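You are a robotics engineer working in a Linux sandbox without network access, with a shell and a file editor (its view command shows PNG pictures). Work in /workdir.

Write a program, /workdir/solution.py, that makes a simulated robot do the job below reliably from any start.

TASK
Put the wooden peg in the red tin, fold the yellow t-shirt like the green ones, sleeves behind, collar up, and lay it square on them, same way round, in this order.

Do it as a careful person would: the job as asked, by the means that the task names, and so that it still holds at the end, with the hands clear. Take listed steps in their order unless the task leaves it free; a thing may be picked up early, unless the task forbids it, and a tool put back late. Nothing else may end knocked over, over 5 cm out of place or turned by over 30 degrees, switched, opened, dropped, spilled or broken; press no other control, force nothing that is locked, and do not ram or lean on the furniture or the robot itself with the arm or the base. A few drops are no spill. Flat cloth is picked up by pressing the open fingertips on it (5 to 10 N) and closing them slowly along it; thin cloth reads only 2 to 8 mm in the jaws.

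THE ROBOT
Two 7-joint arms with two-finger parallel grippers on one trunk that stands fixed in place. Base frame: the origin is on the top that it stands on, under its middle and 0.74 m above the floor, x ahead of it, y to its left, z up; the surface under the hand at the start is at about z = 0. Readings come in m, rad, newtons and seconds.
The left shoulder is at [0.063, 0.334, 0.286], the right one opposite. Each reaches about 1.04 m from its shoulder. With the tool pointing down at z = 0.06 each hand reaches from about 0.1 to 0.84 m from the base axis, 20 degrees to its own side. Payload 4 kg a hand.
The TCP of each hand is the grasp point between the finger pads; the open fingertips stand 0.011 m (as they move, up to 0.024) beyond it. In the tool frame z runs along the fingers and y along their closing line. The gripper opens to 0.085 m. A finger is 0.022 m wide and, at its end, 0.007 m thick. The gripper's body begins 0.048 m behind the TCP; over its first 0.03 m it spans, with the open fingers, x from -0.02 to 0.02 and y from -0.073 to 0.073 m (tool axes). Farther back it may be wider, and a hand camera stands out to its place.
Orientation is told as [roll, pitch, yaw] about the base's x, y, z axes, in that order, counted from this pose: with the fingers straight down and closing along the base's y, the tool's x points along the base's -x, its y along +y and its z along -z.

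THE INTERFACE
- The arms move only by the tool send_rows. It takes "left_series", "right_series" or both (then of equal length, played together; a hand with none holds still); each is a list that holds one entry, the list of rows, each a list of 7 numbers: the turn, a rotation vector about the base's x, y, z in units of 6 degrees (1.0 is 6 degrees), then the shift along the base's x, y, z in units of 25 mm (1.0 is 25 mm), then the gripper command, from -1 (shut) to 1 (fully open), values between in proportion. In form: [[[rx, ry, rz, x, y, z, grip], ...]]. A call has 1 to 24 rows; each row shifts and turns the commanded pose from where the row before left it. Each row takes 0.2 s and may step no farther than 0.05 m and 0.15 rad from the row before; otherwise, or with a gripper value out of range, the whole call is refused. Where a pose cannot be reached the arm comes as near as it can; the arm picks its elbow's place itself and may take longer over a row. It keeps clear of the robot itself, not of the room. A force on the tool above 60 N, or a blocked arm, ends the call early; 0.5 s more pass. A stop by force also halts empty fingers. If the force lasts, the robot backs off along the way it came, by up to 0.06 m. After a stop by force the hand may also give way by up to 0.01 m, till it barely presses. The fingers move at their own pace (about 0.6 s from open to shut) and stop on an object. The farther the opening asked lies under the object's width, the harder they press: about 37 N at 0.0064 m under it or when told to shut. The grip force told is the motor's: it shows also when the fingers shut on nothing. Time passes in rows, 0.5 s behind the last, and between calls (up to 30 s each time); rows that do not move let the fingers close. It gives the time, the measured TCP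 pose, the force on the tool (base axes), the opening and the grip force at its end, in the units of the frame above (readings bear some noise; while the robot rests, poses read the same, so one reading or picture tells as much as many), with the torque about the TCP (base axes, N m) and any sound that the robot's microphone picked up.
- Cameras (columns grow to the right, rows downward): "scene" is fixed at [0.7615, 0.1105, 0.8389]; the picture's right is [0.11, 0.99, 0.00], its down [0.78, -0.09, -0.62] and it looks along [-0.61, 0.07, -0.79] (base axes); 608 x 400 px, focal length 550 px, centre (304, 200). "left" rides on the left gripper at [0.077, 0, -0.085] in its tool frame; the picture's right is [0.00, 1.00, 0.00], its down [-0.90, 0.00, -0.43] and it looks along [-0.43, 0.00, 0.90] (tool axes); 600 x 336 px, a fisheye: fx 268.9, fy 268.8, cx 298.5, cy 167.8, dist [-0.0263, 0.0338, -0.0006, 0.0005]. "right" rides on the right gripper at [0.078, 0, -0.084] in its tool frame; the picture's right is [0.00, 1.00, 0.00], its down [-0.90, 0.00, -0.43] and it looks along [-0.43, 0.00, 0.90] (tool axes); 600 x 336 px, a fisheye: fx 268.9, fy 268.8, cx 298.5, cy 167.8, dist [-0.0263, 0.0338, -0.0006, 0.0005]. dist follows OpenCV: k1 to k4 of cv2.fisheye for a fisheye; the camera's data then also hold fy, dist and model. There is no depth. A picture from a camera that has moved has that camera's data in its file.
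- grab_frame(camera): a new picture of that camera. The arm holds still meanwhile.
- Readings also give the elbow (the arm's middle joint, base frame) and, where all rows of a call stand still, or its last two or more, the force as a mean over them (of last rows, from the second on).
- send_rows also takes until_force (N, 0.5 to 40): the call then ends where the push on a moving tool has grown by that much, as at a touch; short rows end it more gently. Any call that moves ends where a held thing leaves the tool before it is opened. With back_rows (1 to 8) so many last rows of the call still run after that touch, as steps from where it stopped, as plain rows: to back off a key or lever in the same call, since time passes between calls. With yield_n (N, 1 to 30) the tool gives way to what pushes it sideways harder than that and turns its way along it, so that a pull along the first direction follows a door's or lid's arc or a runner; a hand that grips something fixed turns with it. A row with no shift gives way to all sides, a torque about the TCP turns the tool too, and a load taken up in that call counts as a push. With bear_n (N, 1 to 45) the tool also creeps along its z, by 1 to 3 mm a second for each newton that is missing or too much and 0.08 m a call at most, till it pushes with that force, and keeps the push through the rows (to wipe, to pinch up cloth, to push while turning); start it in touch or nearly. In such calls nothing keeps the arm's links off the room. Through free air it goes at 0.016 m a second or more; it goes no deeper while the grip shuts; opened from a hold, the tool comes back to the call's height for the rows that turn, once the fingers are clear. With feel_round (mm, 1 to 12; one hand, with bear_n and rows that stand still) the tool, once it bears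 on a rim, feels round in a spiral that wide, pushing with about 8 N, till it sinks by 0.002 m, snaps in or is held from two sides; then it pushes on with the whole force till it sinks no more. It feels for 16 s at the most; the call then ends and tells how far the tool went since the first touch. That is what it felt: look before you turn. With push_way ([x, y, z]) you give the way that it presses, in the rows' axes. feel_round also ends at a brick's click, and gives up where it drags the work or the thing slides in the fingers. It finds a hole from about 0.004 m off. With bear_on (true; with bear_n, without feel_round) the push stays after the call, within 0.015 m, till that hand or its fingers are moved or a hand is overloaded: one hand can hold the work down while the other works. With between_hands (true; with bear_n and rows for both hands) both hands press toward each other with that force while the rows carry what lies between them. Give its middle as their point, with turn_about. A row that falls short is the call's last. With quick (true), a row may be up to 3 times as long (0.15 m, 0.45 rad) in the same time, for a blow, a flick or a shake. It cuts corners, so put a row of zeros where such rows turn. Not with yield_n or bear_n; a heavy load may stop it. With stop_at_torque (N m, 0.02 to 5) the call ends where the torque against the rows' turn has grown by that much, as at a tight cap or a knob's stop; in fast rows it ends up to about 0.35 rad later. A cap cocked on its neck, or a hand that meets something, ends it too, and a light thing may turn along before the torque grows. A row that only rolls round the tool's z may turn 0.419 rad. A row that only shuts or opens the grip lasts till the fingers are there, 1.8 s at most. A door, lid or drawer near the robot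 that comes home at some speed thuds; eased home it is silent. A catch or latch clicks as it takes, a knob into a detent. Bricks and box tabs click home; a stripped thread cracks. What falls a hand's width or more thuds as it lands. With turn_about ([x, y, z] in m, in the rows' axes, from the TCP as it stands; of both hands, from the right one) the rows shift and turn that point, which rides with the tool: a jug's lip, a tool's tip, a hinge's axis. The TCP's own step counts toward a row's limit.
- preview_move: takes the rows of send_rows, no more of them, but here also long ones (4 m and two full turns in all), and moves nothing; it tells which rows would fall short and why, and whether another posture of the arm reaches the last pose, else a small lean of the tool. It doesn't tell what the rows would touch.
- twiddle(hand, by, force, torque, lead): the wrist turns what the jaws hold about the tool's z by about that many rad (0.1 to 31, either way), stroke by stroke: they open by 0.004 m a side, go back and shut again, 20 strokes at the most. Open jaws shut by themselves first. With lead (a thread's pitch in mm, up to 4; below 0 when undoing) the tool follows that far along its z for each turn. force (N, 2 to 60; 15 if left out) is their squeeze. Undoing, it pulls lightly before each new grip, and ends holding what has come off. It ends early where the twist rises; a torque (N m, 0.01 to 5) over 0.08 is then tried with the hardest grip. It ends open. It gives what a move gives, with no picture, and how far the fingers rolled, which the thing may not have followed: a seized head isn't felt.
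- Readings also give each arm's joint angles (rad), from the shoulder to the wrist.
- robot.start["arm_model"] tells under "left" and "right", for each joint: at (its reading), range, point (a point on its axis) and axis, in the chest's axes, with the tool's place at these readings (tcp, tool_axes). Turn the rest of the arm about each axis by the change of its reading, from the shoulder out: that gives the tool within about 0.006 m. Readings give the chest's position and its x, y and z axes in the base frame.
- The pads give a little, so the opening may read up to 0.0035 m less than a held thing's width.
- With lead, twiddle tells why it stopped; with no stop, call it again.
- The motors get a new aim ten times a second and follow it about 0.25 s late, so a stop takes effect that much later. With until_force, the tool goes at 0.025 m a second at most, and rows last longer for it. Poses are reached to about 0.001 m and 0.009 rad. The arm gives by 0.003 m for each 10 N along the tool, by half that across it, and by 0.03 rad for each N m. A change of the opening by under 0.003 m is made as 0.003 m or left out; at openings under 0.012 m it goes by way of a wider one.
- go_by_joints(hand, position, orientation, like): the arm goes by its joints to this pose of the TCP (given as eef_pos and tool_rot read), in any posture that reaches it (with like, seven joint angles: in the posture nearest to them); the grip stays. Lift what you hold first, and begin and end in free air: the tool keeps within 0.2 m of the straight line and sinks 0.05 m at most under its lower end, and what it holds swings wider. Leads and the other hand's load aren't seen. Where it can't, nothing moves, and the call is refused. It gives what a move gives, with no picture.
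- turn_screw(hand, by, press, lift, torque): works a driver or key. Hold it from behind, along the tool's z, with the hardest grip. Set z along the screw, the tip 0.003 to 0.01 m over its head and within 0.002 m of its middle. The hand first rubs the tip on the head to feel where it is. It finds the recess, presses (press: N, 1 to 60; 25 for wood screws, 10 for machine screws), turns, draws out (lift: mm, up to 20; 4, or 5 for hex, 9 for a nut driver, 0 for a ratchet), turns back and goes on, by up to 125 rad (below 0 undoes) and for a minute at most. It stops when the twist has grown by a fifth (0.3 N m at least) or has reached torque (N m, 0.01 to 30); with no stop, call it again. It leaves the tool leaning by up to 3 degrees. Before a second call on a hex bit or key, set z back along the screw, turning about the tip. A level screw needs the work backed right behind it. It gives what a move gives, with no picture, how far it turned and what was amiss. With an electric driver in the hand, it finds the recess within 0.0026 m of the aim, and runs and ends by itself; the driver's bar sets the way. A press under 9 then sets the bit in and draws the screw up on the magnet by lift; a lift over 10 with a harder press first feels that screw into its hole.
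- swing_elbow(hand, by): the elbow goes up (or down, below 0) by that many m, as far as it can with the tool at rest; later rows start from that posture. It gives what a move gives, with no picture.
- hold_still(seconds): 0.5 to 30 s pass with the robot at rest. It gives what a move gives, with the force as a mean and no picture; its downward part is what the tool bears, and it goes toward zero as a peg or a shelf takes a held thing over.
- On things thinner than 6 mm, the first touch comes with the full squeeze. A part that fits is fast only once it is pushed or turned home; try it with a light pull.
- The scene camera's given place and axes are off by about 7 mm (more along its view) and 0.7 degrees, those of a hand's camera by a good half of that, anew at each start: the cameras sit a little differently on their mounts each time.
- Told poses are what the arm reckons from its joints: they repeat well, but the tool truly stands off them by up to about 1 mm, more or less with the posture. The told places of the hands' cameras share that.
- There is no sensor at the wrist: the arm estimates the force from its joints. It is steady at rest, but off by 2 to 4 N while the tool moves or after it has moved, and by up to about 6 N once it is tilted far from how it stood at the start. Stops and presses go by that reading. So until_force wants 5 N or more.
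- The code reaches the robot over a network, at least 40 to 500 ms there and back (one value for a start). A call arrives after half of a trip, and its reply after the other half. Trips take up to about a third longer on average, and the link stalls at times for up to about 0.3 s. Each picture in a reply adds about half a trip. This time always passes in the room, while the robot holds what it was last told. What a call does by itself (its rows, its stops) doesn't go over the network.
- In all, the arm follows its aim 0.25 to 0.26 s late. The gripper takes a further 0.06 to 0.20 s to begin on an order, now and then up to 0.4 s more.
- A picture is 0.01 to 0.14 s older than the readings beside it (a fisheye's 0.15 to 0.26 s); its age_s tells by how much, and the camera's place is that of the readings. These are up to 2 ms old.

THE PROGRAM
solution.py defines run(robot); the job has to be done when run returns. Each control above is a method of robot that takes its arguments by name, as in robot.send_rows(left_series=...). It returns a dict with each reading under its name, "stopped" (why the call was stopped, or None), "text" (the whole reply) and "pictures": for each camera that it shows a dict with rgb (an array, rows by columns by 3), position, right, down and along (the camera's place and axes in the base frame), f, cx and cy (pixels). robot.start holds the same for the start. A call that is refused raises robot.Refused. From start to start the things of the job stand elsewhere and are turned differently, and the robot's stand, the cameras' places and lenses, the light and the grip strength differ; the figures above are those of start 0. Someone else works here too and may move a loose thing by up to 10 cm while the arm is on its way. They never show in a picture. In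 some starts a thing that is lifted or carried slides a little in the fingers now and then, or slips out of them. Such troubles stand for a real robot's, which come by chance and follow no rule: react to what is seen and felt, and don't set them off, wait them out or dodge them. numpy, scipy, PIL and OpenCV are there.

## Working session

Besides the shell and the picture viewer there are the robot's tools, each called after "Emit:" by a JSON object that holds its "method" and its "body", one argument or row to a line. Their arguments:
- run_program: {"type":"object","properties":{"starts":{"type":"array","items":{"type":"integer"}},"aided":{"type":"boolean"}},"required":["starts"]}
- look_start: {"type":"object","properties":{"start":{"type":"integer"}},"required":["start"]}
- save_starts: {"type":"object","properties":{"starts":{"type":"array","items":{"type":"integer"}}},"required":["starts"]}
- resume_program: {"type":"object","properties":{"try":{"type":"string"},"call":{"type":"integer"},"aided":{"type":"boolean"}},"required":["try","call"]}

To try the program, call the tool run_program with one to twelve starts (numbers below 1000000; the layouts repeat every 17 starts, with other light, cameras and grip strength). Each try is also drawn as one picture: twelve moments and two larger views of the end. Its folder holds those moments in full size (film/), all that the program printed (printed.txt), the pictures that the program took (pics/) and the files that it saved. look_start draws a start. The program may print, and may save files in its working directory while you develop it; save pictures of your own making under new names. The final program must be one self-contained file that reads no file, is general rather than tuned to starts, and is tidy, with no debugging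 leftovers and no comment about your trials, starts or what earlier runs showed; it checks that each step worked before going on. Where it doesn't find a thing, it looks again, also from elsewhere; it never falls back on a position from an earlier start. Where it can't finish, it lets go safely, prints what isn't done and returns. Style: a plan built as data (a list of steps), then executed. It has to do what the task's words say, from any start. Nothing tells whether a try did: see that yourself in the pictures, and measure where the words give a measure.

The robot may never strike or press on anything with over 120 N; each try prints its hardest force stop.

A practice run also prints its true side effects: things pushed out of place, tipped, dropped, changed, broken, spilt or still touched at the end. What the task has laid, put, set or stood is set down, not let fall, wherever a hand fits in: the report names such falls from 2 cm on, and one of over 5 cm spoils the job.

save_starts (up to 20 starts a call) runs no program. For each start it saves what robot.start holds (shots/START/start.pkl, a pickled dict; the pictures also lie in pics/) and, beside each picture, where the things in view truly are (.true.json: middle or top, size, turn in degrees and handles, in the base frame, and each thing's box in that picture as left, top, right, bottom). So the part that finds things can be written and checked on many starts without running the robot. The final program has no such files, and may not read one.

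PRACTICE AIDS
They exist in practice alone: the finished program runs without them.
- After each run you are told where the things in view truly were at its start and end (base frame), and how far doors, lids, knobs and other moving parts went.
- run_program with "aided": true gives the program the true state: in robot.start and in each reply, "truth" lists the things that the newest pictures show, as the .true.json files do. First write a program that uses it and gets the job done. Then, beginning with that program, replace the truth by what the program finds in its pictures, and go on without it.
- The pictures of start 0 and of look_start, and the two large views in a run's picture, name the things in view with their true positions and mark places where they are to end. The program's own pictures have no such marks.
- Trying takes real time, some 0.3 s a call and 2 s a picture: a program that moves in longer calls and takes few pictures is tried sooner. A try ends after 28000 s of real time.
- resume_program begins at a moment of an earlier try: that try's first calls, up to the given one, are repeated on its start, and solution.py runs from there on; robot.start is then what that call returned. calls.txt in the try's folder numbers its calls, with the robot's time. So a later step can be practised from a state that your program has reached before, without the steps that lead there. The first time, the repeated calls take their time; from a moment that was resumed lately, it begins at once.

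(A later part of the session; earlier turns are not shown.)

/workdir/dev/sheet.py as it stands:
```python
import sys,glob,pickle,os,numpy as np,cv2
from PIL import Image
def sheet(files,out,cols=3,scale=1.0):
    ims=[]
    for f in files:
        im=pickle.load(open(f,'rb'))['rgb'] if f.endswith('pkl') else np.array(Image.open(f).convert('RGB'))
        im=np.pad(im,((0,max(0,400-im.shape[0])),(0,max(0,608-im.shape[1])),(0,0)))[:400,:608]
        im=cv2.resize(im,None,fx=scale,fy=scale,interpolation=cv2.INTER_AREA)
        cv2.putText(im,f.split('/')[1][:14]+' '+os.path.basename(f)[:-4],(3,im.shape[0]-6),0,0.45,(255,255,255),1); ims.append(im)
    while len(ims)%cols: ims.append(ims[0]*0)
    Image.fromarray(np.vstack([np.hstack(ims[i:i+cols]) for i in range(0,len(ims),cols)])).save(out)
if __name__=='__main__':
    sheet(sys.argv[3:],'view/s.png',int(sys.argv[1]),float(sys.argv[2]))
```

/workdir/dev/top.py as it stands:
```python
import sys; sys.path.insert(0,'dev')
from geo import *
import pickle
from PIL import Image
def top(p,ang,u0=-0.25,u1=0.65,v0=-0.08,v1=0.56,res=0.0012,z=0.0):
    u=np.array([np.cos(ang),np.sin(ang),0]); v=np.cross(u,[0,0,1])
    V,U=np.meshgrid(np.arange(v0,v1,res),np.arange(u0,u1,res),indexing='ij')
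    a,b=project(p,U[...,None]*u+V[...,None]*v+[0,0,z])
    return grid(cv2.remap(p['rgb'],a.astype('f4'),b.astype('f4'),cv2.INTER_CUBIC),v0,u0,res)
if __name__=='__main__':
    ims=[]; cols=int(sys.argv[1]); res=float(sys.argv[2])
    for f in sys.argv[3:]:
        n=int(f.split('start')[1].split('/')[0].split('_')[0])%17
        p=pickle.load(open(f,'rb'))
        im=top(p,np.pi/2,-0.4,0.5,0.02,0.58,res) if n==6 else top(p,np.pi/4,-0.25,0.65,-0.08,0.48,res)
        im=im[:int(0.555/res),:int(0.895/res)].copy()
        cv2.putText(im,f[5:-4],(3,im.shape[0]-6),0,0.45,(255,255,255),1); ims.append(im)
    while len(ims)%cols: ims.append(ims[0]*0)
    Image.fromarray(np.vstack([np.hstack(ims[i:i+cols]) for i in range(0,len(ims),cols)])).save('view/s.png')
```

Emit:
{"method": "run_program", "body": {
  "starts": [0,1,3,6,5,2],
  "aided": true
}}

```text
start 0: the program ran to its end; ended at 104 s after 38 calls; force stops 0; side effects: none; picture: runs/005_start0/film.png
truly, at the start (base frame, m): wooden peg middle [0.297, 0.252, 0.008], turned -31.0 degrees; tin top [0.368, 0.364, 0.004], turned 47.0 degrees; yellow gardening t-shirt middle [0.229, -0.096, 0.011], its own corners (two of the hem, then the upper outer ends) [[0.492, -0.066, 0.004], [0.204, 0.131, 0.002], [0.158, 0.005, 0.001], [0.221, -0.265, 0.019]], the middle of its top edge [0.075, -0.173, 0.002], 62% lying open; red tin middle [0.368, 0.364, 0.02], turned 47.0 degrees; leaflet middle [0.609, 0.65, 0.133], turned 45.0 degrees; case roof middle [0.707, 0.439, 0.045], turned 45.0 degrees; folded green t-shirt middle [0.517, 0.162, 0.031], turned 48.0 degrees; folded green t-shirt middle [0.515, 0.157, 0.01], turned 45.0 degrees; pothos cutting middle [0.781, 0.308, 0.052], turned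 45.0 degrees
truly, at the end (base frame, m): wooden peg middle [0.297, 0.252, 0.008], turned -31.0 degrees; tin top [0.368, 0.364, 0.004], turned 47.0 degrees; yellow gardening t-shirt middle [0.533, 0.162, 0.055], its own corners (two of the hem, then the upper outer ends) [[0.389, 0.123, 0.032], [0.508, 0.304, 0.047], [0.498, 0.2, 0.051], [0.459, 0.184, 0.056]], the middle of its top edge [0.457, 0.244, 0.044], 30% lying open; red tin middle [0.368, 0.364, 0.02], turned 47.0 degrees; folded green t-shirt middle [0.518, 0.162, 0.031], turned 48.0 degrees
79, 0.086, 0.04] w=0.03 g=0.1 Fz=-0.5 el=[0.21, 0.12, 0.61] | r: [0.098, -0.201, 0.036] w=0.0304 g=0.1 Fz=0.5 el=[0.24, -0.14, 0.62]
[away] t=61.4 real=506 stop=None | l: [0.38, 0.086, 0.238] w=0.03 g=0.0 Fz=1.4 el=[0.12, 0.2, 0.68] | r: [0.112, -0.187, 0.231] w=0.0304 g=0.0 Fz=-1.1 el=[0.11, -0.3, 0.7]
[look] t=65.1 real=510 stop=None | l: [0.33, 0.401, 0.361] w=0.0393 g=0.1 Fz=0.9 el=[0.02, 0.41, 0.7] | r: [0.333, -0.12, 0.45] w=0.0852 g=0.1 Fz=1.6 el=[0.1, -0.31, 0.7]
   truth [[0.494, 0.011, 0.002], [0.436, 0.073, 0.001], [0.223, -0.253, 0.005], [0.18, -0.215, 0.001]] [0.13, -0.295, 0.002] 0.028
[over] t=70.5 real=518 stop=None | l: [0.24, -0.081, 0.153] w=0.0393 g=0.1 Fz=1.6 el=[0.13, 0.17, 0.67] | r: [0.358, -0.199, 0.154] w=0.0404 g=0.0 Fz=0.0 el=[0.19, -0.29, 0.68]
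[down] t=71.9 real=522 stop=None | l: [0.24, -0.081, 0.037] w=0.0393 g=0.0 Fz=1.3 el=[0.13, 0.09, 0.62] | r: [0.358, -0.199, 0.035] w=0.0404 g=0.2 Fz=-0.2 el=[0.29, -0.26, 0.63]
[press] t=74.3 real=545 stop=None | l: [0.24, -0.08, 0.028] w=0.0393 g=0.4 Fz=7.2 el=[0.14, 0.08, 0.61] | r: [0.359, -0.199, 0.024] w=0.0404 g=0.2 Fz=6.1 el=[0.3, -0.27, 0.62]
[close] t=81.4 real=634 stop=None | l: [0.241, -0.081, 0.029] w=0.006 g=22.2 Fz=7.5 el=[0.14, 0.08, 0.62] | r: [0.36, -0.199, 0.026] w=0.0029 g=16.5 Fz=6.8 el=[0.3, -0.27, 0.63]
[lift2] t=84.4 real=738 stop=None | l: [0.238, -0.078, 0.352] w=0.0048 g=37.6 Fz=-0.5 el=[0.07, 0.24, 0.7] | r: [0.357, -0.199, 0.351] w=0.0029 g=16.7 Fz=-0.6 el=[0.1, -0.32, 0.7]
[carry] t=89.8 real=849 stop=None | l: [0.477, 0.309, 0.343] w=0.0036 g=37.0 Fz=0.8 el=[0.22, 0.27, 0.67] | r: [0.364, 0.186, 0.343] w=0.0029 g=15.9 Fz=-0.1 el=[0.16, -0.13, 0.64]
[place] t=95.2 real=947 stop=None | l: [0.659, 0.146, 0.084] w=0.0036 g=36.9 Fz=2.7 el=[0.4, 0.18, 0.48] | r: [0.545, 0.022, 0.084] w=0.0029 g=16.8 Fz=1.3 el=[0.3, -0.15, 0.58]
[open] t=96.8 real=963 stop=None | l: [0.659, 0.146, 0.084] w=0.0304 g=0.0 Fz=0.0 el=[0.4, 0.18, 0.48] | r: [0.545, 0.022, 0.083] w=0.03 g=0.0 Fz=0.2 el=[0.3, -0.15, 0.58]
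[away] t=98.9 real=973 stop=None | l: [0.665, 0.148, 0.283] w=0.0304 g=0.1 Fz=-1.3 el=[0.42, 0.23, 0.48] | r: [0.54, 0.015, 0.283] w=0.03 g=0.1 Fz=0.6 el=[0.24, -0.19, 0.64]
[look] t=102.7 real=977 stop=None | l: [0.329, 0.4, 0.36] w=0.0387 g=0.1 Fz=0.8 el=[0.02, 0.37, 0.7] | r: [0.439, -0.013, 0.45] w=0.0852 g=0.0 Fz=0.8 el=[0.25, -0.24, 0.65]
   truth [[0.389, 0.123, 0.032], [0.508, 0.304, 0.047], [0.498, 0.2, 0.051], [0.459, 0.184, 0.056]] [0.457, 0.244, 0.044] 0.079

start 1: the program ran to its end; ended at 87 s after 38 calls; force stops 0; side effects: none; picture: runs/005_start1/film.png
truly, at the start (base frame, m): wooden peg middle [0.298, 0.261, 0.008], turned 156.0 degrees; tin top [0.361, 0.405, 0.004], turned 57.0 degrees; yellow gardening t-shirt middle [0.228, -0.094, 0.011], its own corners (two of the hem, then the upper outer ends) [[0.491, -0.066, 0.004], [0.204, 0.133, 0.002], [0.157, 0.007, 0.001], [0.219, -0.262, 0.019]], the middle of its top edge [0.074, -0.17, 0.002], 62% lying open; red tin middle [0.361, 0.405, 0.02], turned 57.0 degrees; leaflet middle [0.609, 0.65, 0.133], turned 45.0 degrees; folded green t-shirt middle [0.568, 0.207, 0.031], turned 44.0 degrees; folded green t-shirt middle [0.569, 0.203, 0.01], turned 41.0 degrees; case roof middle [0.707, 0.438, 0.045], turned 45.0 degrees
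truly, at the end (base frame, m): wooden peg middle [0.298, 0.261, 0.008], turned 156.0 degrees; tin top [0.361, 0.405, 0.004], turned 57.0 degrees; yellow gardening t-shirt middle [0.588, 0.206, 0.053], its own corners (two of the hem, then the upper outer ends) [[0.456, 0.226, 0.049], [0.55, 0.337, 0.051], [0.546, 0.229, 0.056], [0.542, 0.241, 0.053]], the middle of its top edge [0.507, 0.293, 0.048], 29% lying open; red tin middle [0.361, 0.405, 0.02], turned 57.0 degrees; folded green t-shirt middle [0.568, 0.207, 0.031], turned 44.0 degrees
 0.135, 0.044] w=0.03 g=0.0 Fz=-0.5 el=[0.23, 0.11, 0.6] | r: [0.142, -0.156, 0.043] w=0.03 g=0.0 Fz=-0.9 el=[0.21, -0.17, 0.65]
[away] t=53.8 real=477 stop=None | l: [0.427, 0.135, 0.245] w=0.03 g=0.0 Fz=-0.1 el=[0.14, 0.19, 0.67] | r: [0.149, -0.149, 0.242] w=0.03 g=0.1 Fz=-1.0 el=[0.07, -0.33, 0.71]
[look] t=57.4 real=480 stop=None | l: [0.331, 0.4, 0.36] w=0.04 g=0.0 Fz=-0.2 el=[0.02, 0.42, 0.7] | r: [0.333, -0.121, 0.45] w=0.0851 g=0.1 Fz=-1.4 el=[0.11, -0.31, 0.7]
   truth [[0.539, 0.062, 0.002], [0.46, 0.138, 0.002], [0.269, -0.212, 0.005], [0.211, -0.165, 0.002]] [0.175, -0.242, 0.002] 0.025
[over] t=60.6 real=486 stop=None | l: [0.287, -0.033, 0.154] w=0.04 g=0.1 Fz=0.2 el=[0.15, 0.2, 0.68] | r: [0.407, -0.151, 0.153] w=0.0409 g=0.0 Fz=-1.0 el=[0.23, -0.28, 0.67]
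[down] t=61.8 real=489 stop=None | l: [0.289, -0.031, 0.036] w=0.04 g=0.1 Fz=0.6 el=[0.19, 0.12, 0.63] | r: [0.406, -0.15, 0.037] w=0.0409 g=0.0 Fz=0.0 el=[0.31, -0.26, 0.62]
[press] t=63.9 real=507 stop=None | l: [0.289, -0.031, 0.027] w=0.0403 g=0.9 Fz=7.2 el=[0.19, 0.12, 0.62] | r: [0.407, -0.15, 0.025] w=0.0403 g=0.9 Fz=7.2 el=[0.32, -0.26, 0.61]
[close] t=66.7 real=547 stop=None | l: [0.29, -0.031, 0.029] w=0.0045 g=22.8 Fz=6.0 el=[0.2, 0.12, 0.62] | r: [0.408, -0.15, 0.027] w=0.0048 g=22.8 Fz=6.3 el=[0.32, -0.26, 0.61]
[lift2] t=69.5 real=611 stop=None | l: [0.287, -0.03, 0.35] w=0.0039 g=23.1 Fz=-0.7 el=[0.09, 0.27, 0.7] | r: [0.405, -0.151, 0.351] w=0.0045 g=22.6 Fz=-1.2 el=[0.16, -0.31, 0.69]
[carry] t=74.6 real=716 stop=None | l: [0.538, 0.357, 0.344] w=0.0039 g=22.4 Fz=-1.4 el=[0.27, 0.32, 0.65] | r: [0.416, 0.241, 0.344] w=0.0039 g=22.3 Fz=1.5 el=[0.2, -0.07, 0.59]
[place] t=78.7 real=775 stop=None | l: [0.709, 0.181, 0.085] w=0.0039 g=22.8 Fz=0.3 el=[0.45, 0.24, 0.43] | r: [0.588, 0.066, 0.084] w=0.0039 g=23.0 Fz=0.9 el=[0.32, -0.12, 0.55]
[open] t=80.6 real=792 stop=None | l: [0.709, 0.181, 0.085] w=0.03 g=0.1 Fz=0.7 el=[0.44, 0.24, 0.43] | r: [0.587, 0.066, 0.084] w=0.03 g=0.0 Fz=-0.1 el=[0.32, -0.12, 0.55]
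[away] t=82.2 real=801 stop=None | l: [0.714, 0.184, 0.172] w=0.03 g=0.0 Fz=-0.4 el=[0.46, 0.26, 0.4] | r: [0.583, 0.062, 0.181] w=0.03 g=0.0 Fz=0.1 el=[0.29, -0.14, 0.58]
[look] t=86.6 real=806 stop=None | l: [0.33, 0.401, 0.36] w=0.0392 g=0.1 Fz=-0.8 el=[0.02, 0.35, 0.7] | r: [0.439, -0.014, 0.45] w=0.0851 g=0.1 Fz=0.1 el=[0.25, -0.24, 0.65]
   truth [[0.456, 0.226, 0.049], [0.55, 0.337, 0.051], [0.546, 0.229, 0.056], [0.542, 0.241, 0.053]] [0.507, 0.293, 0.048] 0.078

start 3: the program ran to its end; ended at 92 s after 38 calls; force stops 0; side effects: none; picture: runs/005_start3/film.png
truly, at the start (base frame, m): wooden peg middle [0.239, 0.291, 0.008], turned -147.0 degrees; tin top [0.329, 0.403, 0.004], turned 41.0 degrees; yellow gardening t-shirt middle [0.221, -0.095, 0.011], its own corners (two of the hem, then the upper outer ends) [[0.483, -0.058, 0.004], [0.19, 0.131, 0.002], [0.147, 0.004, 0.001], [0.218, -0.264, 0.019]], the middle of its top edge [0.07, -0.177, 0.002], 62% lying open; folded green t-shirt middle [0.496, 0.148, 0.031], turned 47.0 degrees; folded green t-shirt middle [0.495, 0.143, 0.01], turned 44.0 degrees; red tin middle [0.329, 0.403, 0.02], turned 41.0 degrees; leaflet middle [0.609, 0.65, 0.133], turned 45.0 degrees; case roof middle [0.707, 0.438, 0.045], turned 45.0 degrees
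truly, at the end (base frame, m): wooden peg middle [0.239, 0.291, 0.008], turned -147.0 degrees; tin top [0.329, 0.403, 0.004], turned 41.0 degrees; yellow gardening t-shirt middle [0.518, 0.153, 0.049], its own corners (two of the hem, then the upper outer ends) [[0.363, 0.141, 0.043], [0.539, 0.307, 0.017], [0.48, 0.184, 0.059], [0.409, 0.17, 0.051]], the middle of its top edge [0.445, 0.248, 0.043], 33% lying open; red tin middle [0.329, 0.403, 0.02], turned 41.0 degrees; folded green t-shirt middle [0.496, 0.148, 0.031], turned 47.0 degrees
072, 0.039] w=0.0296 g=0.0 Fz=-0.4 el=[0.2, 0.12, 0.62] | r: [0.081, -0.214, 0.035] w=0.03 g=0.1 Fz=-1.4 el=[0.22, -0.11, 0.61]
[away] t=55.5 real=499 stop=None | l: [0.36, 0.071, 0.24] w=0.0296 g=0.0 Fz=-1.2 el=[0.12, 0.21, 0.69] | r: [0.096, -0.199, 0.228] w=0.03 g=0.0 Fz=-0.9 el=[0.1, -0.28, 0.7]
[look] t=59.1 real=520 stop=None | l: [0.329, 0.399, 0.36] w=0.0408 g=0.0 Fz=0.1 el=[0.02, 0.4, 0.7] | r: [0.334, -0.12, 0.45] w=0.0853 g=0.0 Fz=-0.7 el=[0.1, -0.3, 0.7]
   truth [[0.489, -0.015, 0.002], [0.412, 0.051, 0.001], [0.204, -0.287, 0.005], [0.139, -0.206, 0.001]] [0.107, -0.308, 0.002] 0.024
[over] t=63.0 real=554 stop=None | l: [0.222, -0.095, 0.154] w=0.0408 g=0.1 Fz=-0.9 el=[0.1, 0.16, 0.67] | r: [0.339, -0.214, 0.154] w=0.04 g=0.1 Fz=-1.0 el=[0.17, -0.27, 0.69]
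[down] t=64.2 real=562 stop=None | l: [0.221, -0.095, 0.036] w=0.0408 g=0.0 Fz=-0.4 el=[0.1, 0.07, 0.61] | r: [0.34, -0.214, 0.035] w=0.04 g=0.0 Fz=-1.0 el=[0.28, -0.24, 0.63]
[press] t=66.4 real=582 stop=None | l: [0.221, -0.095, 0.027] w=0.0404 g=1.0 Fz=6.1 el=[0.11, 0.06, 0.61] | r: [0.34, -0.213, 0.026] w=0.0404 g=0.4 Fz=8.4 el=[0.29, -0.24, 0.63]
[close] t=73.4 real=678 stop=None | l: [0.222, -0.096, 0.029] w=0.0048 g=29.8 Fz=6.9 el=[0.1, 0.06, 0.61] | r: [0.341, -0.213, 0.027] w=0.0027 g=8.0 Fz=6.9 el=[0.28, -0.24, 0.63]
[lift2] t=76.1 real=729 stop=None | l: [0.219, -0.094, 0.35] w=0.0044 g=29.3 Fz=-0.5 el=[0.06, 0.23, 0.69] | r: [0.34, -0.214, 0.351] w=0.0027 g=7.5 Fz=-1.4 el=[0.08, -0.32, 0.71]
[carry] t=81.0 real=775 stop=None | l: [0.459, 0.296, 0.343] w=0.004 g=29.7 Fz=-2.0 el=[0.2, 0.26, 0.68] | r: [0.342, 0.175, 0.343] w=0.0024 g=6.6 Fz=-1.9 el=[0.12, -0.13, 0.65]
[place] t=85.8 real=822 stop=None | l: [0.638, 0.129, 0.084] w=0.004 g=29.7 Fz=0.2 el=[0.38, 0.16, 0.49] | r: [0.522, 0.008, 0.084] w=0.0024 g=6.8 Fz=-2.1 el=[0.27, -0.14, 0.6]
[open] t=86.8 real=830 stop=None | l: [0.638, 0.13, 0.084] w=0.03 g=0.2 Fz=-0.4 el=[0.38, 0.16, 0.49] | r: [0.522, 0.008, 0.084] w=0.0304 g=0.0 Fz=-2.1 el=[0.27, -0.14, 0.6]
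[away] t=88.6 real=839 stop=None | l: [0.644, 0.132, 0.284] w=0.03 g=0.1 Fz=-1.2 el=[0.38, 0.2, 0.52] | r: [0.516, 0.002, 0.283] w=0.0304 g=0.1 Fz=-1.4 el=[0.2, -0.19, 0.65]
[look] t=92.2 real=843 stop=None | l: [0.33, 0.401, 0.36] w=0.04 g=0.1 Fz=-2.1 el=[0.02, 0.37, 0.7] | r: [0.438, -0.013, 0.449] w=0.0853 g=0.1 Fz=-1.6 el=[0.24, -0.23, 0.65]
   truth [[0.363, 0.141, 0.043], [0.539, 0.307, 0.017], [0.48, 0.184, 0.059], [0.409, 0.17, 0.051]] [0.445, 0.248, 0.043] 0.077

start 6: the program ran to its end; ended at 98 s after 38 calls; force stops 0; side effects: none; picture: runs/005_start6/film.png
truly, at the start (base frame, m): wooden peg middle [0.161, 0.187, 0.008], turned -120.0 degrees; tin top [0.005, 0.218, 0.004], turned 87.0 degrees; yellow gardening t-shirt middle [0.311, -0.14, 0.011], its own corners (two of the hem, then the upper outer ends) [[0.476, 0.067, 0.004], [0.133, 0.002, 0.002], [0.19, -0.12, 0.001], [0.426, -0.264, 0.019]], the middle of its top edge [0.258, -0.304, 0.002], 62% lying open; folded green t-shirt middle [0.351, 0.319, 0.031], turned 89.0 degrees; folded green t-shirt middle [0.353, 0.317, 0.01], turned 87.0 degrees; pothos cutting middle [0.435, 0.57, 0.052], turned 90.0 degrees; case roof middle [0.29, 0.61, 0.045], turned 90.0 degrees; mint cutting middle [0.435, 0.68, 0.056], turned 90.0 degrees
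truly, at the end (base frame, m): wooden peg middle [0.161, 0.187, 0.008], turned -120.0 degrees; tin top [0.005, 0.218, 0.004], turned 87.0 degrees; yellow gardening t-shirt middle [0.365, 0.335, 0.054], its own corners (two of the hem, then the upper outer ends) [[0.27, 0.249, 0.05], [0.246, 0.427, 0.043], [0.312, 0.305, 0.059], [0.309, 0.311, 0.046]], the middle of its top edge [0.253, 0.346, 0.049], 28% lying open; folded green t-shirt middle [0.351, 0.319, 0.031], turned 89.0 degrees; folded green t-shirt middle [0.353, 0.317, 0.01], turned 87.0 degrees; pothos cutting middle [0.435, 0.57, 0.052], turned 90.0 degrees; case roof middle [0.29, 0.61, 0.045], turned 90.0 degrees; mint cutting middle [0.435, 0.68, 0.056], turned 90.0 degrees
=0.0299 g=0.0 Fz=-0.4 el=[0.2, 0.16, 0.64] | r: [0.313, -0.248, 0.04] w=0.0296 g=0.1 Fz=-0.1 el=[0.25, -0.27, 0.66]
[away] t=52.7 real=477 stop=None | l: [0.309, 0.166, 0.239] w=0.0299 g=0.1 Fz=-0.3 el=[0.07, 0.3, 0.71] | r: [0.313, -0.248, 0.24] w=0.0296 g=0.0 Fz=0.6 el=[0.05, -0.34, 0.71]
[look] t=55.9 real=480 stop=None | l: [0.326, 0.367, 0.355] w=0.0411 g=0.1 Fz=0.5 el=[0.03, 0.46, 0.68] | r: [0.398, 0.07, 0.437] w=0.0853 g=0.1 Fz=0.4 el=[0.25, -0.16, 0.62]
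   truth [[0.454, 0.196, 0.002], [0.359, 0.194, 0.002], [0.422, -0.186, 0.008], [0.378, -0.177, 0.001]] [0.396, -0.281, 0.002] 0.028
[over] t=60.4 real=488 stop=None | l: [0.328, -0.052, 0.154] w=0.0408 g=0.2 Fz=0.4 el=[0.02, 0.06, 0.6] | r: [0.496, -0.051, 0.153] w=0.0403 g=0.0 Fz=-0.5 el=[0.33, -0.23, 0.59]
[down] t=62.0 real=492 stop=None | l: [0.329, -0.05, 0.036] w=0.0411 g=0.1 Fz=-0.5 el=[0.04, -0.01, 0.53] | r: [0.496, -0.05, 0.036] w=0.0403 g=0.0 Fz=1.2 el=[0.37, -0.21, 0.54]
[press] t=64.5 real=510 stop=None | l: [0.329, -0.05, 0.027] w=0.0403 g=0.1 Fz=8.5 el=[0.04, -0.01, 0.53] | r: [0.496, -0.05, 0.023] w=0.0408 g=1.5 Fz=8.7 el=[0.38, -0.2, 0.53]
[close] t=76.8 real=660 stop=None | l: [0.33, -0.05, 0.029] w=0.0052 g=29.1 Fz=6.4 el=[0.04, -0.01, 0.53] | r: [0.498, -0.05, 0.025] w=0.0029 g=43.9 Fz=6.2 el=[0.38, -0.21, 0.53]
[lift2] t=80.0 real=759 stop=None | l: [0.327, -0.05, 0.35] w=0.0039 g=43.6 Fz=-1.5 el=[-0.02, 0.05, 0.59] | r: [0.494, -0.05, 0.35] w=0.0029 g=43.9 Fz=-0.5 el=[0.3, -0.23, 0.62]
[carry] t=85.1 real=839 stop=None | l: [0.224, 0.405, 0.344] w=0.0036 g=44.5 Fz=0.2 el=[0.03, 0.23, 0.69] | r: [0.22, 0.237, 0.344] w=0.0023 g=43.6 Fz=0.1 el=[0.13, -0.12, 0.65]
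[place] t=90.0 real=881 stop=None | l: [0.469, 0.4, 0.084] w=0.0036 g=43.7 Fz=2.0 el=[0.27, 0.48, 0.62] | r: [0.465, 0.232, 0.083] w=0.0023 g=44.0 Fz=1.5 el=[0.29, -0.06, 0.51]
[open] t=91.6 real=893 stop=None | l: [0.469, 0.4, 0.084] w=0.0296 g=0.0 Fz=0.8 el=[0.27, 0.48, 0.62] | r: [0.464, 0.232, 0.083] w=0.0304 g=0.0 Fz=1.7 el=[0.29, -0.06, 0.51]
[away] t=94.4 real=905 stop=None | l: [0.471, 0.405, 0.284] w=0.0296 g=0.1 Fz=-0.4 el=[0.19, 0.43, 0.67] | r: [0.465, 0.224, 0.282] w=0.0304 g=0.0 Fz=-1.8 el=[0.27, -0.08, 0.55]
[look] t=96.9 real=908 stop=None | l: [0.418, 0.403, 0.333] w=0.0372 g=0.1 Fz=-0.2 el=[0.12, 0.37, 0.7] | r: [0.448, 0.25, 0.383] w=0.0712 g=0.0 Fz=0.1 el=[0.35, -0.1, 0.49]
   truth [[0.27, 0.249, 0.05], [0.246, 0.427, 0.043], [0.312, 0.305, 0.059], [0.309, 0.311, 0.046]] [0.253, 0.346, 0.049] 0.082

start 5: the program ran to its end; ended at 115 s after 46 calls; force stops 0; side effects: none; picture: runs/005_start5/film.png
truly, at the start (base frame, m): wooden peg middle [0.308, 0.214, 0.008], turned 62.0 degrees; tin top [0.392, 0.355, 0.004], turned 37.0 degrees; yellow gardening t-shirt middle [0.236, -0.095, 0.011], its own corners (two of the hem, then the upper outer ends) [[0.496, -0.046, 0.004], [0.194, 0.129, 0.002], [0.158, 0.0, 0.001], [0.241, -0.264, 0.019]], the middle of its top edge [0.089, -0.184, 0.002], 62% lying open; red tin middle [0.392, 0.355, 0.02], turned 37.0 degrees; leaflet middle [0.609, 0.65, 0.133], turned 45.0 degrees; folded green t-shirt middle [0.525, 0.164, 0.031], turned 47.0 degrees; folded green t-shirt middle [0.524, 0.159, 0.01], turned 45.0 degrees; case roof middle [0.707, 0.439, 0.045], turned 45.0 degrees
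truly, at the end (base frame, m): wooden peg middle [0.308, 0.214, 0.008], turned 62.0 degrees; tin top [0.392, 0.355, 0.004], turned 37.0 degrees; yellow gardening t-shirt middle [0.436, 0.195, 0.051], its own corners (two of the hem, then the upper outer ends) [[0.375, 0.142, 0.008], [0.386, 0.132, 0.014], [0.425, 0.243, 0.079], [0.507, 0.291, 0.072]], the middle of its top edge [0.549, 0.229, 0.043], 23% lying open; red tin middle [0.392, 0.355, 0.02], turned 37.0 degrees; folded green t-shirt middle [0.525, 0.164, 0.031], turned 47.0 degrees
stop=None | l: [0.267, 0.155, 0.042] w=0.0301 g=0.0 Fz=0.8 el=[0.26, 0.21, 0.64] | r: [0.379, 0.036, 0.046] w=0.0304 g=0.0 Fz=1.9 el=[0.23, -0.08, 0.57]
[away] t=78.3 real=651 stop=None | l: [0.274, 0.167, 0.24] w=0.0301 g=0.1 Fz=1.5 el=[0.08, 0.32, 0.71] | r: [0.384, 0.037, 0.241] w=0.0304 g=0.1 Fz=-0.3 el=[0.19, -0.14, 0.64]
[look] t=81.7 real=654 stop=None | l: [0.33, 0.4, 0.36] w=0.04 g=0.1 Fz=0.7 el=[0.02, 0.37, 0.7] | r: [0.333, -0.121, 0.45] w=0.0853 g=0.0 Fz=0.0 el=[0.1, -0.31, 0.7]
   truth [[0.375, 0.135, 0.009], [0.383, 0.113, 0.017], [0.435, 0.076, 0.026], [0.405, 0.068, 0.046]] [0.387, -0.013, 0.023] 0.071
[over] t=85.2 real=661 stop=None | l: [0.382, 0.039, 0.161] w=0.04 g=0.0 Fz=2.2 el=[0.19, 0.18, 0.66] | r: [0.262, -0.078, 0.162] w=0.04 g=0.0 Fz=0.3 el=[0.1, -0.29, 0.7]
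[down] t=87.1 real=676 stop=None | l: [0.382, 0.042, 0.045] w=0.04 g=0.1 Fz=2.7 el=[0.25, 0.14, 0.61] | r: [0.264, -0.079, 0.043] w=0.04 g=0.0 Fz=-0.9 el=[0.18, -0.17, 0.66]
[press] t=89.2 real=726 stop=None | l: [0.382, 0.041, 0.041] w=0.0403 g=0.3 Fz=6.9 el=[0.25, 0.14, 0.61] | r: [0.264, -0.078, 0.024] w=0.0403 g=0.6 Fz=2.3 el=[0.2, -0.15, 0.64]
[close] t=96.8 real=825 stop=None | l: [0.381, 0.042, 0.042] w=0.0087 g=28.4 Fz=7.1 el=[0.25, 0.14, 0.61] | r: [0.264, -0.079, 0.025] w=0.0 g=0.5 Fz=8.0 el=[0.2, -0.15, 0.64]
[lift2] t=99.7 real=860 stop=None | l: [0.318, 0.105, 0.303] w=0.0084 g=27.8 Fz=0.2 el=[0.1, 0.29, 0.7] | r: [0.199, -0.015, 0.303] w=0.0 g=0.0 Fz=-1.1 el=[0.06, -0.34, 0.71]
[carry] t=103.4 real=900 stop=None | l: [0.403, 0.126, 0.292] w=0.0077 g=26.5 Fz=-0.4 el=[0.1, 0.28, 0.7] | r: [0.526, 0.013, 0.292] w=0.0 g=0.0 Fz=-0.6 el=[0.31, -0.2, 0.6]
[place] t=106.9 real=936 stop=None | l: [0.523, 0.254, 0.1] w=0.0081 g=26.2 Fz=0.2 el=[0.28, 0.24, 0.64] | r: [0.626, 0.133, 0.111] w=0.0 g=0.1 Fz=0.1 el=[0.36, -0.04, 0.37]
[open] t=108.2 real=946 stop=None | l: [0.523, 0.254, 0.1] w=0.0301 g=0.1 Fz=0.3 el=[0.28, 0.24, 0.64] | r: [0.626, 0.133, 0.111] w=0.0301 g=0.1 Fz=0.2 el=[0.36, -0.04, 0.37]
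[away] t=110.6 real=962 stop=None | l: [0.519, 0.258, 0.165] w=0.0301 g=0.0 Fz=-0.3 el=[0.23, 0.25, 0.66] | r: [0.619, 0.137, 0.14] w=0.0301 g=0.1 Fz=-0.9 el=[0.35, -0.04, 0.38]
[look] t=114.7 real=969 stop=None | l: [0.329, 0.4, 0.36] w=0.04 g=0.0 Fz=0.5 el=[0.02, 0.35, 0.7] | r: [0.439, -0.016, 0.45] w=0.0853 g=0.0 Fz=-1.1 el=[0.23, -0.21, 0.65]
   truth [[0.375, 0.142, 0.008], [0.386, 0.132, 0.014], [0.425, 0.243, 0.079], [0.507, 0.291, 0.072]] [0.549, 0.229, 0.043] 0.1

start 2: the program ran to its end; ended at 102 s after 47 calls; force stops 0; side effects: none; picture: runs/005_start2/film.png
truly, at the start (base frame, m): wooden peg middle [0.279, 0.239, 0.008], turned 105.0 degrees; tin top [0.363, 0.405, 0.004], turned 50.0 degrees; yellow gardening t-shirt middle [0.204, -0.094, 0.011], its own corners (two of the hem, then the upper outer ends) [[0.468, -0.081, 0.004], [0.192, 0.133, 0.002], [0.138, 0.01, 0.001], [0.185, -0.262, 0.019]], the middle of its top edge [0.045, -0.163, 0.002], 62% lying open; red tin middle [0.363, 0.405, 0.02], turned 50.0 degrees; folded green t-shirt middle [0.537, 0.174, 0.031], turned 46.0 degrees; leaflet middle [0.609, 0.65, 0.133], turned 45.0 degrees; folded green t-shirt middle [0.536, 0.169, 0.01], turned 44.0 degrees
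truly, at the end (base frame, m): wooden peg middle [0.279, 0.239, 0.008], turned 105.0 degrees; tin top [0.363, 0.405, 0.004], turned 50.0 degrees; yellow gardening t-shirt middle [0.536, 0.081, 0.033], its own corners (two of the hem, then the upper outer ends) [[0.383, 0.191, 0.024], [0.443, 0.242, 0.042], [0.579, 0.052, 0.029], [0.363, 0.019, 0.001]], the middle of its top edge [0.602, -0.019, -0.021], 43% lying open; folded green t-shirt middle [0.537, 0.174, 0.031], turned 46.0 degrees; folded green t-shirt middle [0.536, 0.169, 0.01], turned 44.0 degrees; red tin middle [0.363, 0.405, 0.02], turned 50.0 degrees; pothos cutting middle [0.781, 0.308, 0.052], turned 45.0 degrees; case roof middle [0.707, 0.438, 0.045], turned 45.0 degrees; mint cutting middle [0.859, 0.385, 0.056], turned 45.0 degrees; leaflet middle [0.609, 0.65, 0.133], turned 45.0 degrees
0.101, 0.03] w=0.0292 g=0.0 Fz=-4.5 el=[0.16, 0.08, 0.61] | r: [0.151, -0.204, 0.048] w=0.0296 g=0.1 Fz=-1.1 el=[0.17, -0.14, 0.64]
[away] t=67.2 real=408 stop=None | l: [0.046, -0.081, 0.225] w=0.0304 g=0.0 Fz=-3.0 el=[0.07, 0.26, 0.7] | r: [0.162, -0.194, 0.245] w=0.0296 g=0.0 Fz=0.4 el=[0.07, -0.32, 0.71]
[look] t=71.3 real=413 stop=None | l: [0.329, 0.4, 0.36] w=0.0404 g=0.0 Fz=0.0 el=[0.04, 0.52, 0.66] | r: [0.332, -0.12, 0.45] w=0.0852 g=0.1 Fz=0.6 el=[0.09, -0.28, 0.7]
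   truth [[0.372, 0.159, 0.014], [0.506, 0.023, 0.002], [0.269, -0.256, 0.001], [0.167, -0.172, 0.02]] [0.071, -0.206, 0.002] 0.027
[over] t=76.0 real=421 stop=None | l: [0.394, 0.055, 0.162] w=0.0404 g=0.0 Fz=-1.1 el=[0.15, 0.09, 0.62] | r: [0.279, -0.068, 0.161] w=0.0404 g=0.1 Fz=0.7 el=[0.08, -0.25, 0.7]
[down] t=77.3 real=422 stop=None | l: [0.394, 0.055, 0.044] w=0.0404 g=0.0 Fz=-0.8 el=[0.2, 0.05, 0.57] | r: [0.279, -0.067, 0.044] w=0.0404 g=0.0 Fz=0.2 el=[0.18, -0.16, 0.65]
[press] t=80.2 real=440 stop=None | l: [0.394, 0.055, 0.026] w=0.04 g=0.8 Fz=6.6 el=[0.21, 0.04, 0.56] | r: [0.278, -0.067, 0.032] w=0.0404 g=0.0 Fz=2.0 el=[0.2, -0.16, 0.64]
[close] t=87.8 real=511 stop=None | l: [0.395, 0.054, 0.028] w=0.0044 g=4.9 Fz=6.4 el=[0.21, 0.04, 0.56] | r: [0.279, -0.067, 0.027] w=0.0032 g=8.7 Fz=6.9 el=[0.21, -0.16, 0.64]
[lift2] t=90.6 real=558 stop=None | l: [0.326, 0.118, 0.301] w=0.004 g=5.0 Fz=-1.7 el=[0.07, 0.23, 0.7] | r: [0.212, -0.006, 0.302] w=0.0024 g=7.8 Fz=-0.2 el=[0.07, -0.33, 0.71]
[carry] t=94.1 real=587 stop=None | l: [0.416, 0.138, 0.294] w=0.004 g=5.6 Fz=-1.8 el=[0.08, 0.1, 0.64] | r: [0.536, 0.022, 0.294] w=0.002 g=6.6 Fz=1.3 el=[0.3, -0.16, 0.59]
[place] t=97.6 real=622 stop=None | l: [0.524, 0.253, 0.113] w=0.004 g=4.9 Fz=-1.3 el=[0.28, 0.1, 0.56] | r: [0.624, 0.131, 0.124] w=0.002 g=7.0 Fz=0.0 el=[0.34, -0.03, 0.37]
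[open] t=98.8 real=633 stop=None | l: [0.524, 0.253, 0.113] w=0.03 g=0.0 Fz=-1.2 el=[0.28, 0.1, 0.56] | r: [0.624, 0.131, 0.124] w=0.03 g=0.1 Fz=-0.3 el=[0.35, -0.03, 0.37]
[away] t=100.3 real=638 stop=None | l: [0.521, 0.255, 0.142] w=0.03 g=0.1 Fz=-1.1 el=[0.26, 0.1, 0.58] | r: [0.619, 0.134, 0.143] w=0.03 g=0.1 Fz=-0.5 el=[0.34, -0.03, 0.38]
[look] t=101.3 real=641 stop=None | l: [0.507, 0.266, 0.17] w=0.03 g=0.1 Fz=-1.6 el=[0.25, 0.12, 0.6] | r: [0.611, 0.128, 0.165] w=0.038 g=0.0 Fz=-0.7 el=[0.31, -0.02, 0.42]
   truth [[0.383, 0.191, 0.024], [0.443, 0.242, 0.042], [0.579, 0.052, 0.029], [0.363, 0.019, 0.001]] [0.602, -0.019, -0.021] 0.075
```

```bash
cd /workdir; python3 dev/top.py 3 0.0015 $(for s in 0 1 3 6; do ls runs/005_start$s/p*right_{fold1,fold2,end}.pkl; done | sort -s -t/ -k2,2)
```

```text
(no output)
```

View /workdir/view/s.png

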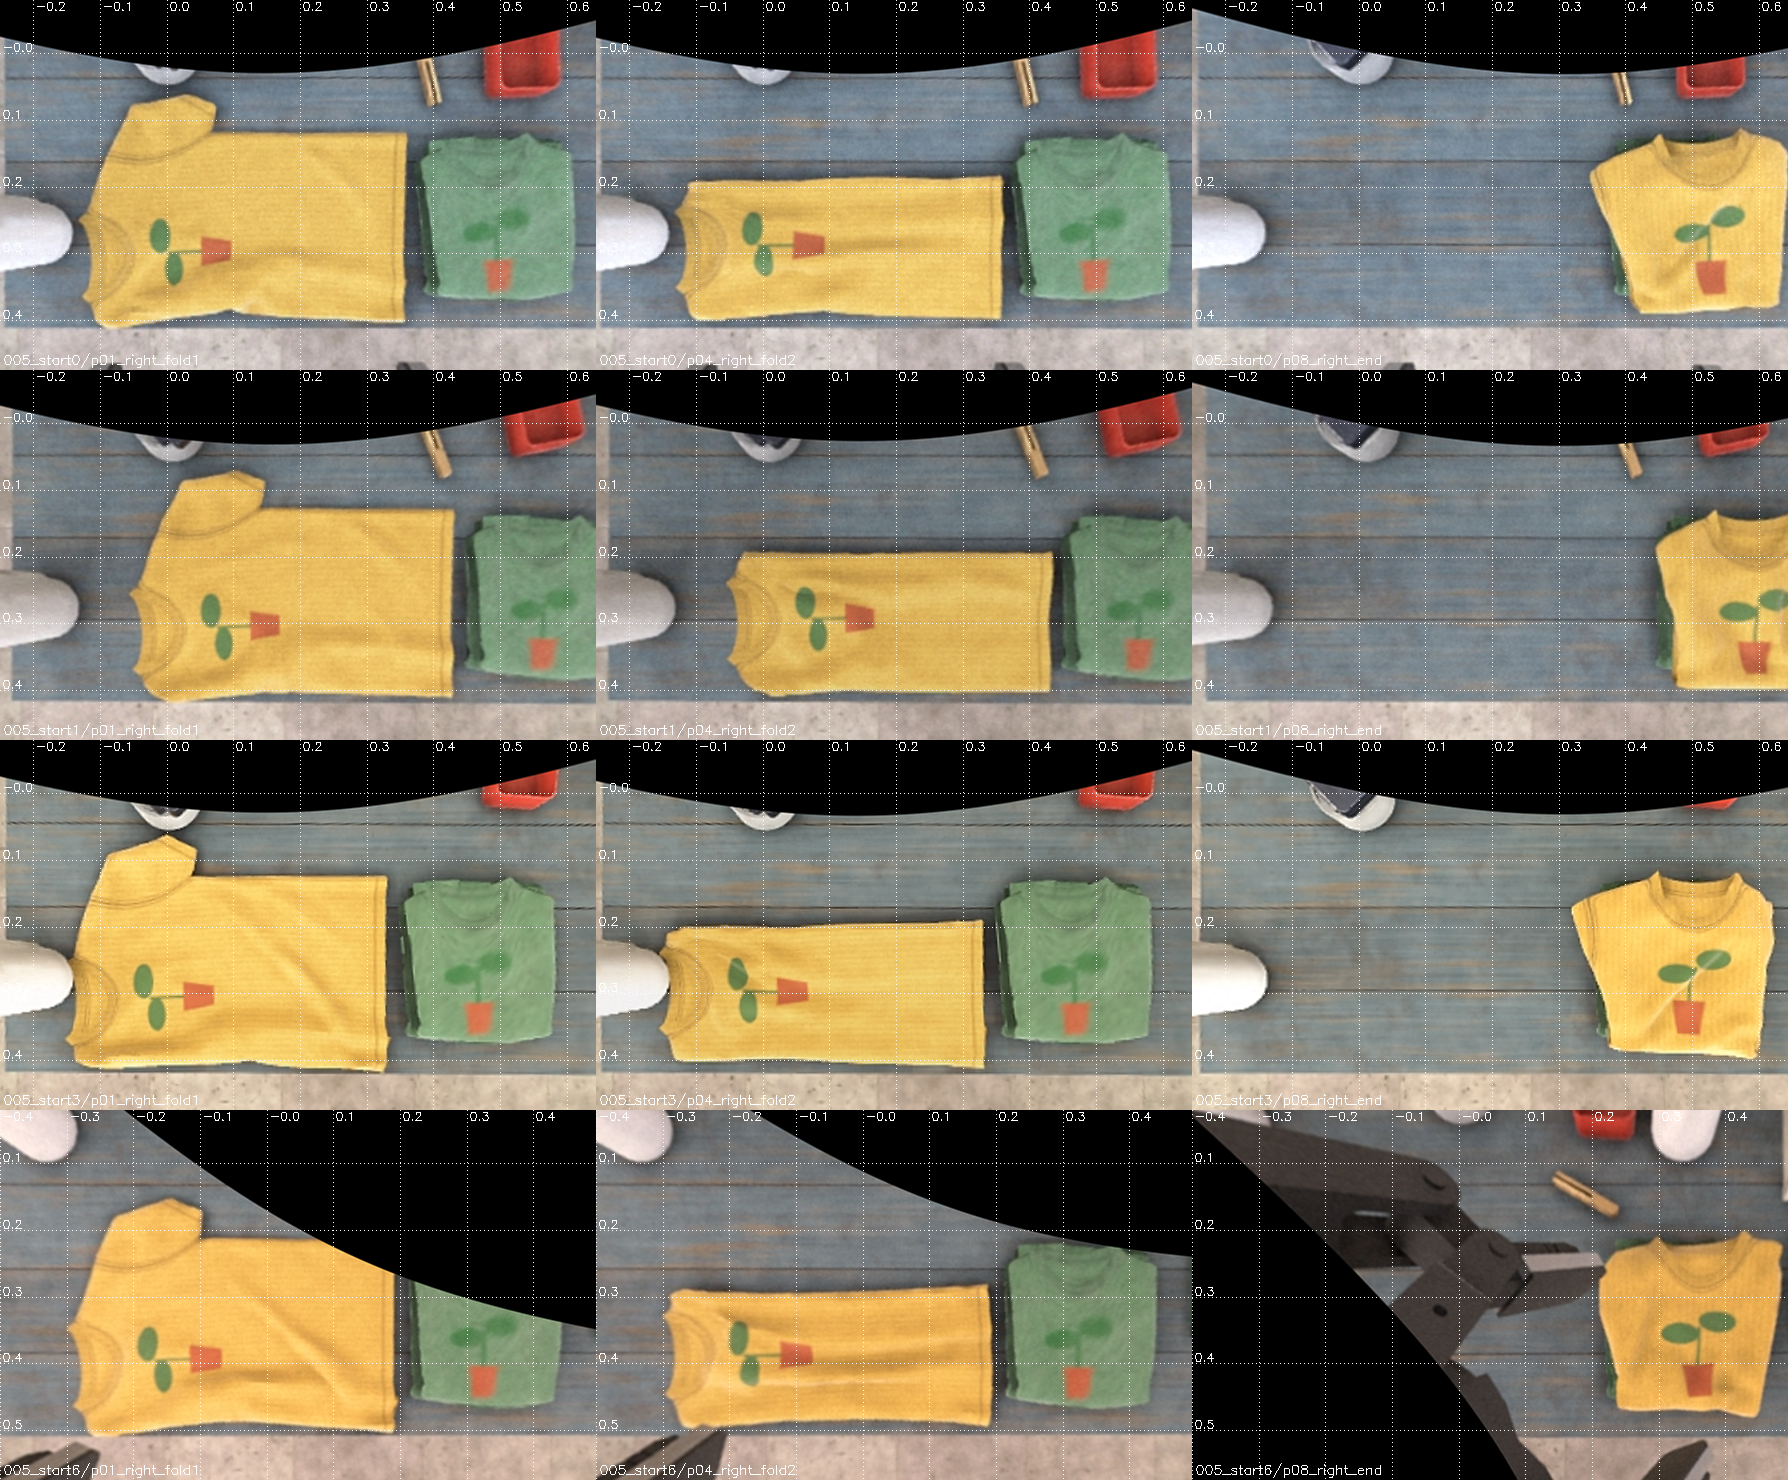

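```bash
cd /workdir; python3 dev/top.py 3 0.0018 runs/005_start5/p*right_fold*.pkl runs/005_start2/p*right_fold*.pkl; cp view/s.png view/a.png; python3 dev/sheet.py 4 0.75 runs/005_start{0,1,3,6}/p0{3,6,7,9}*.pkl
```

```text
(no output)
```

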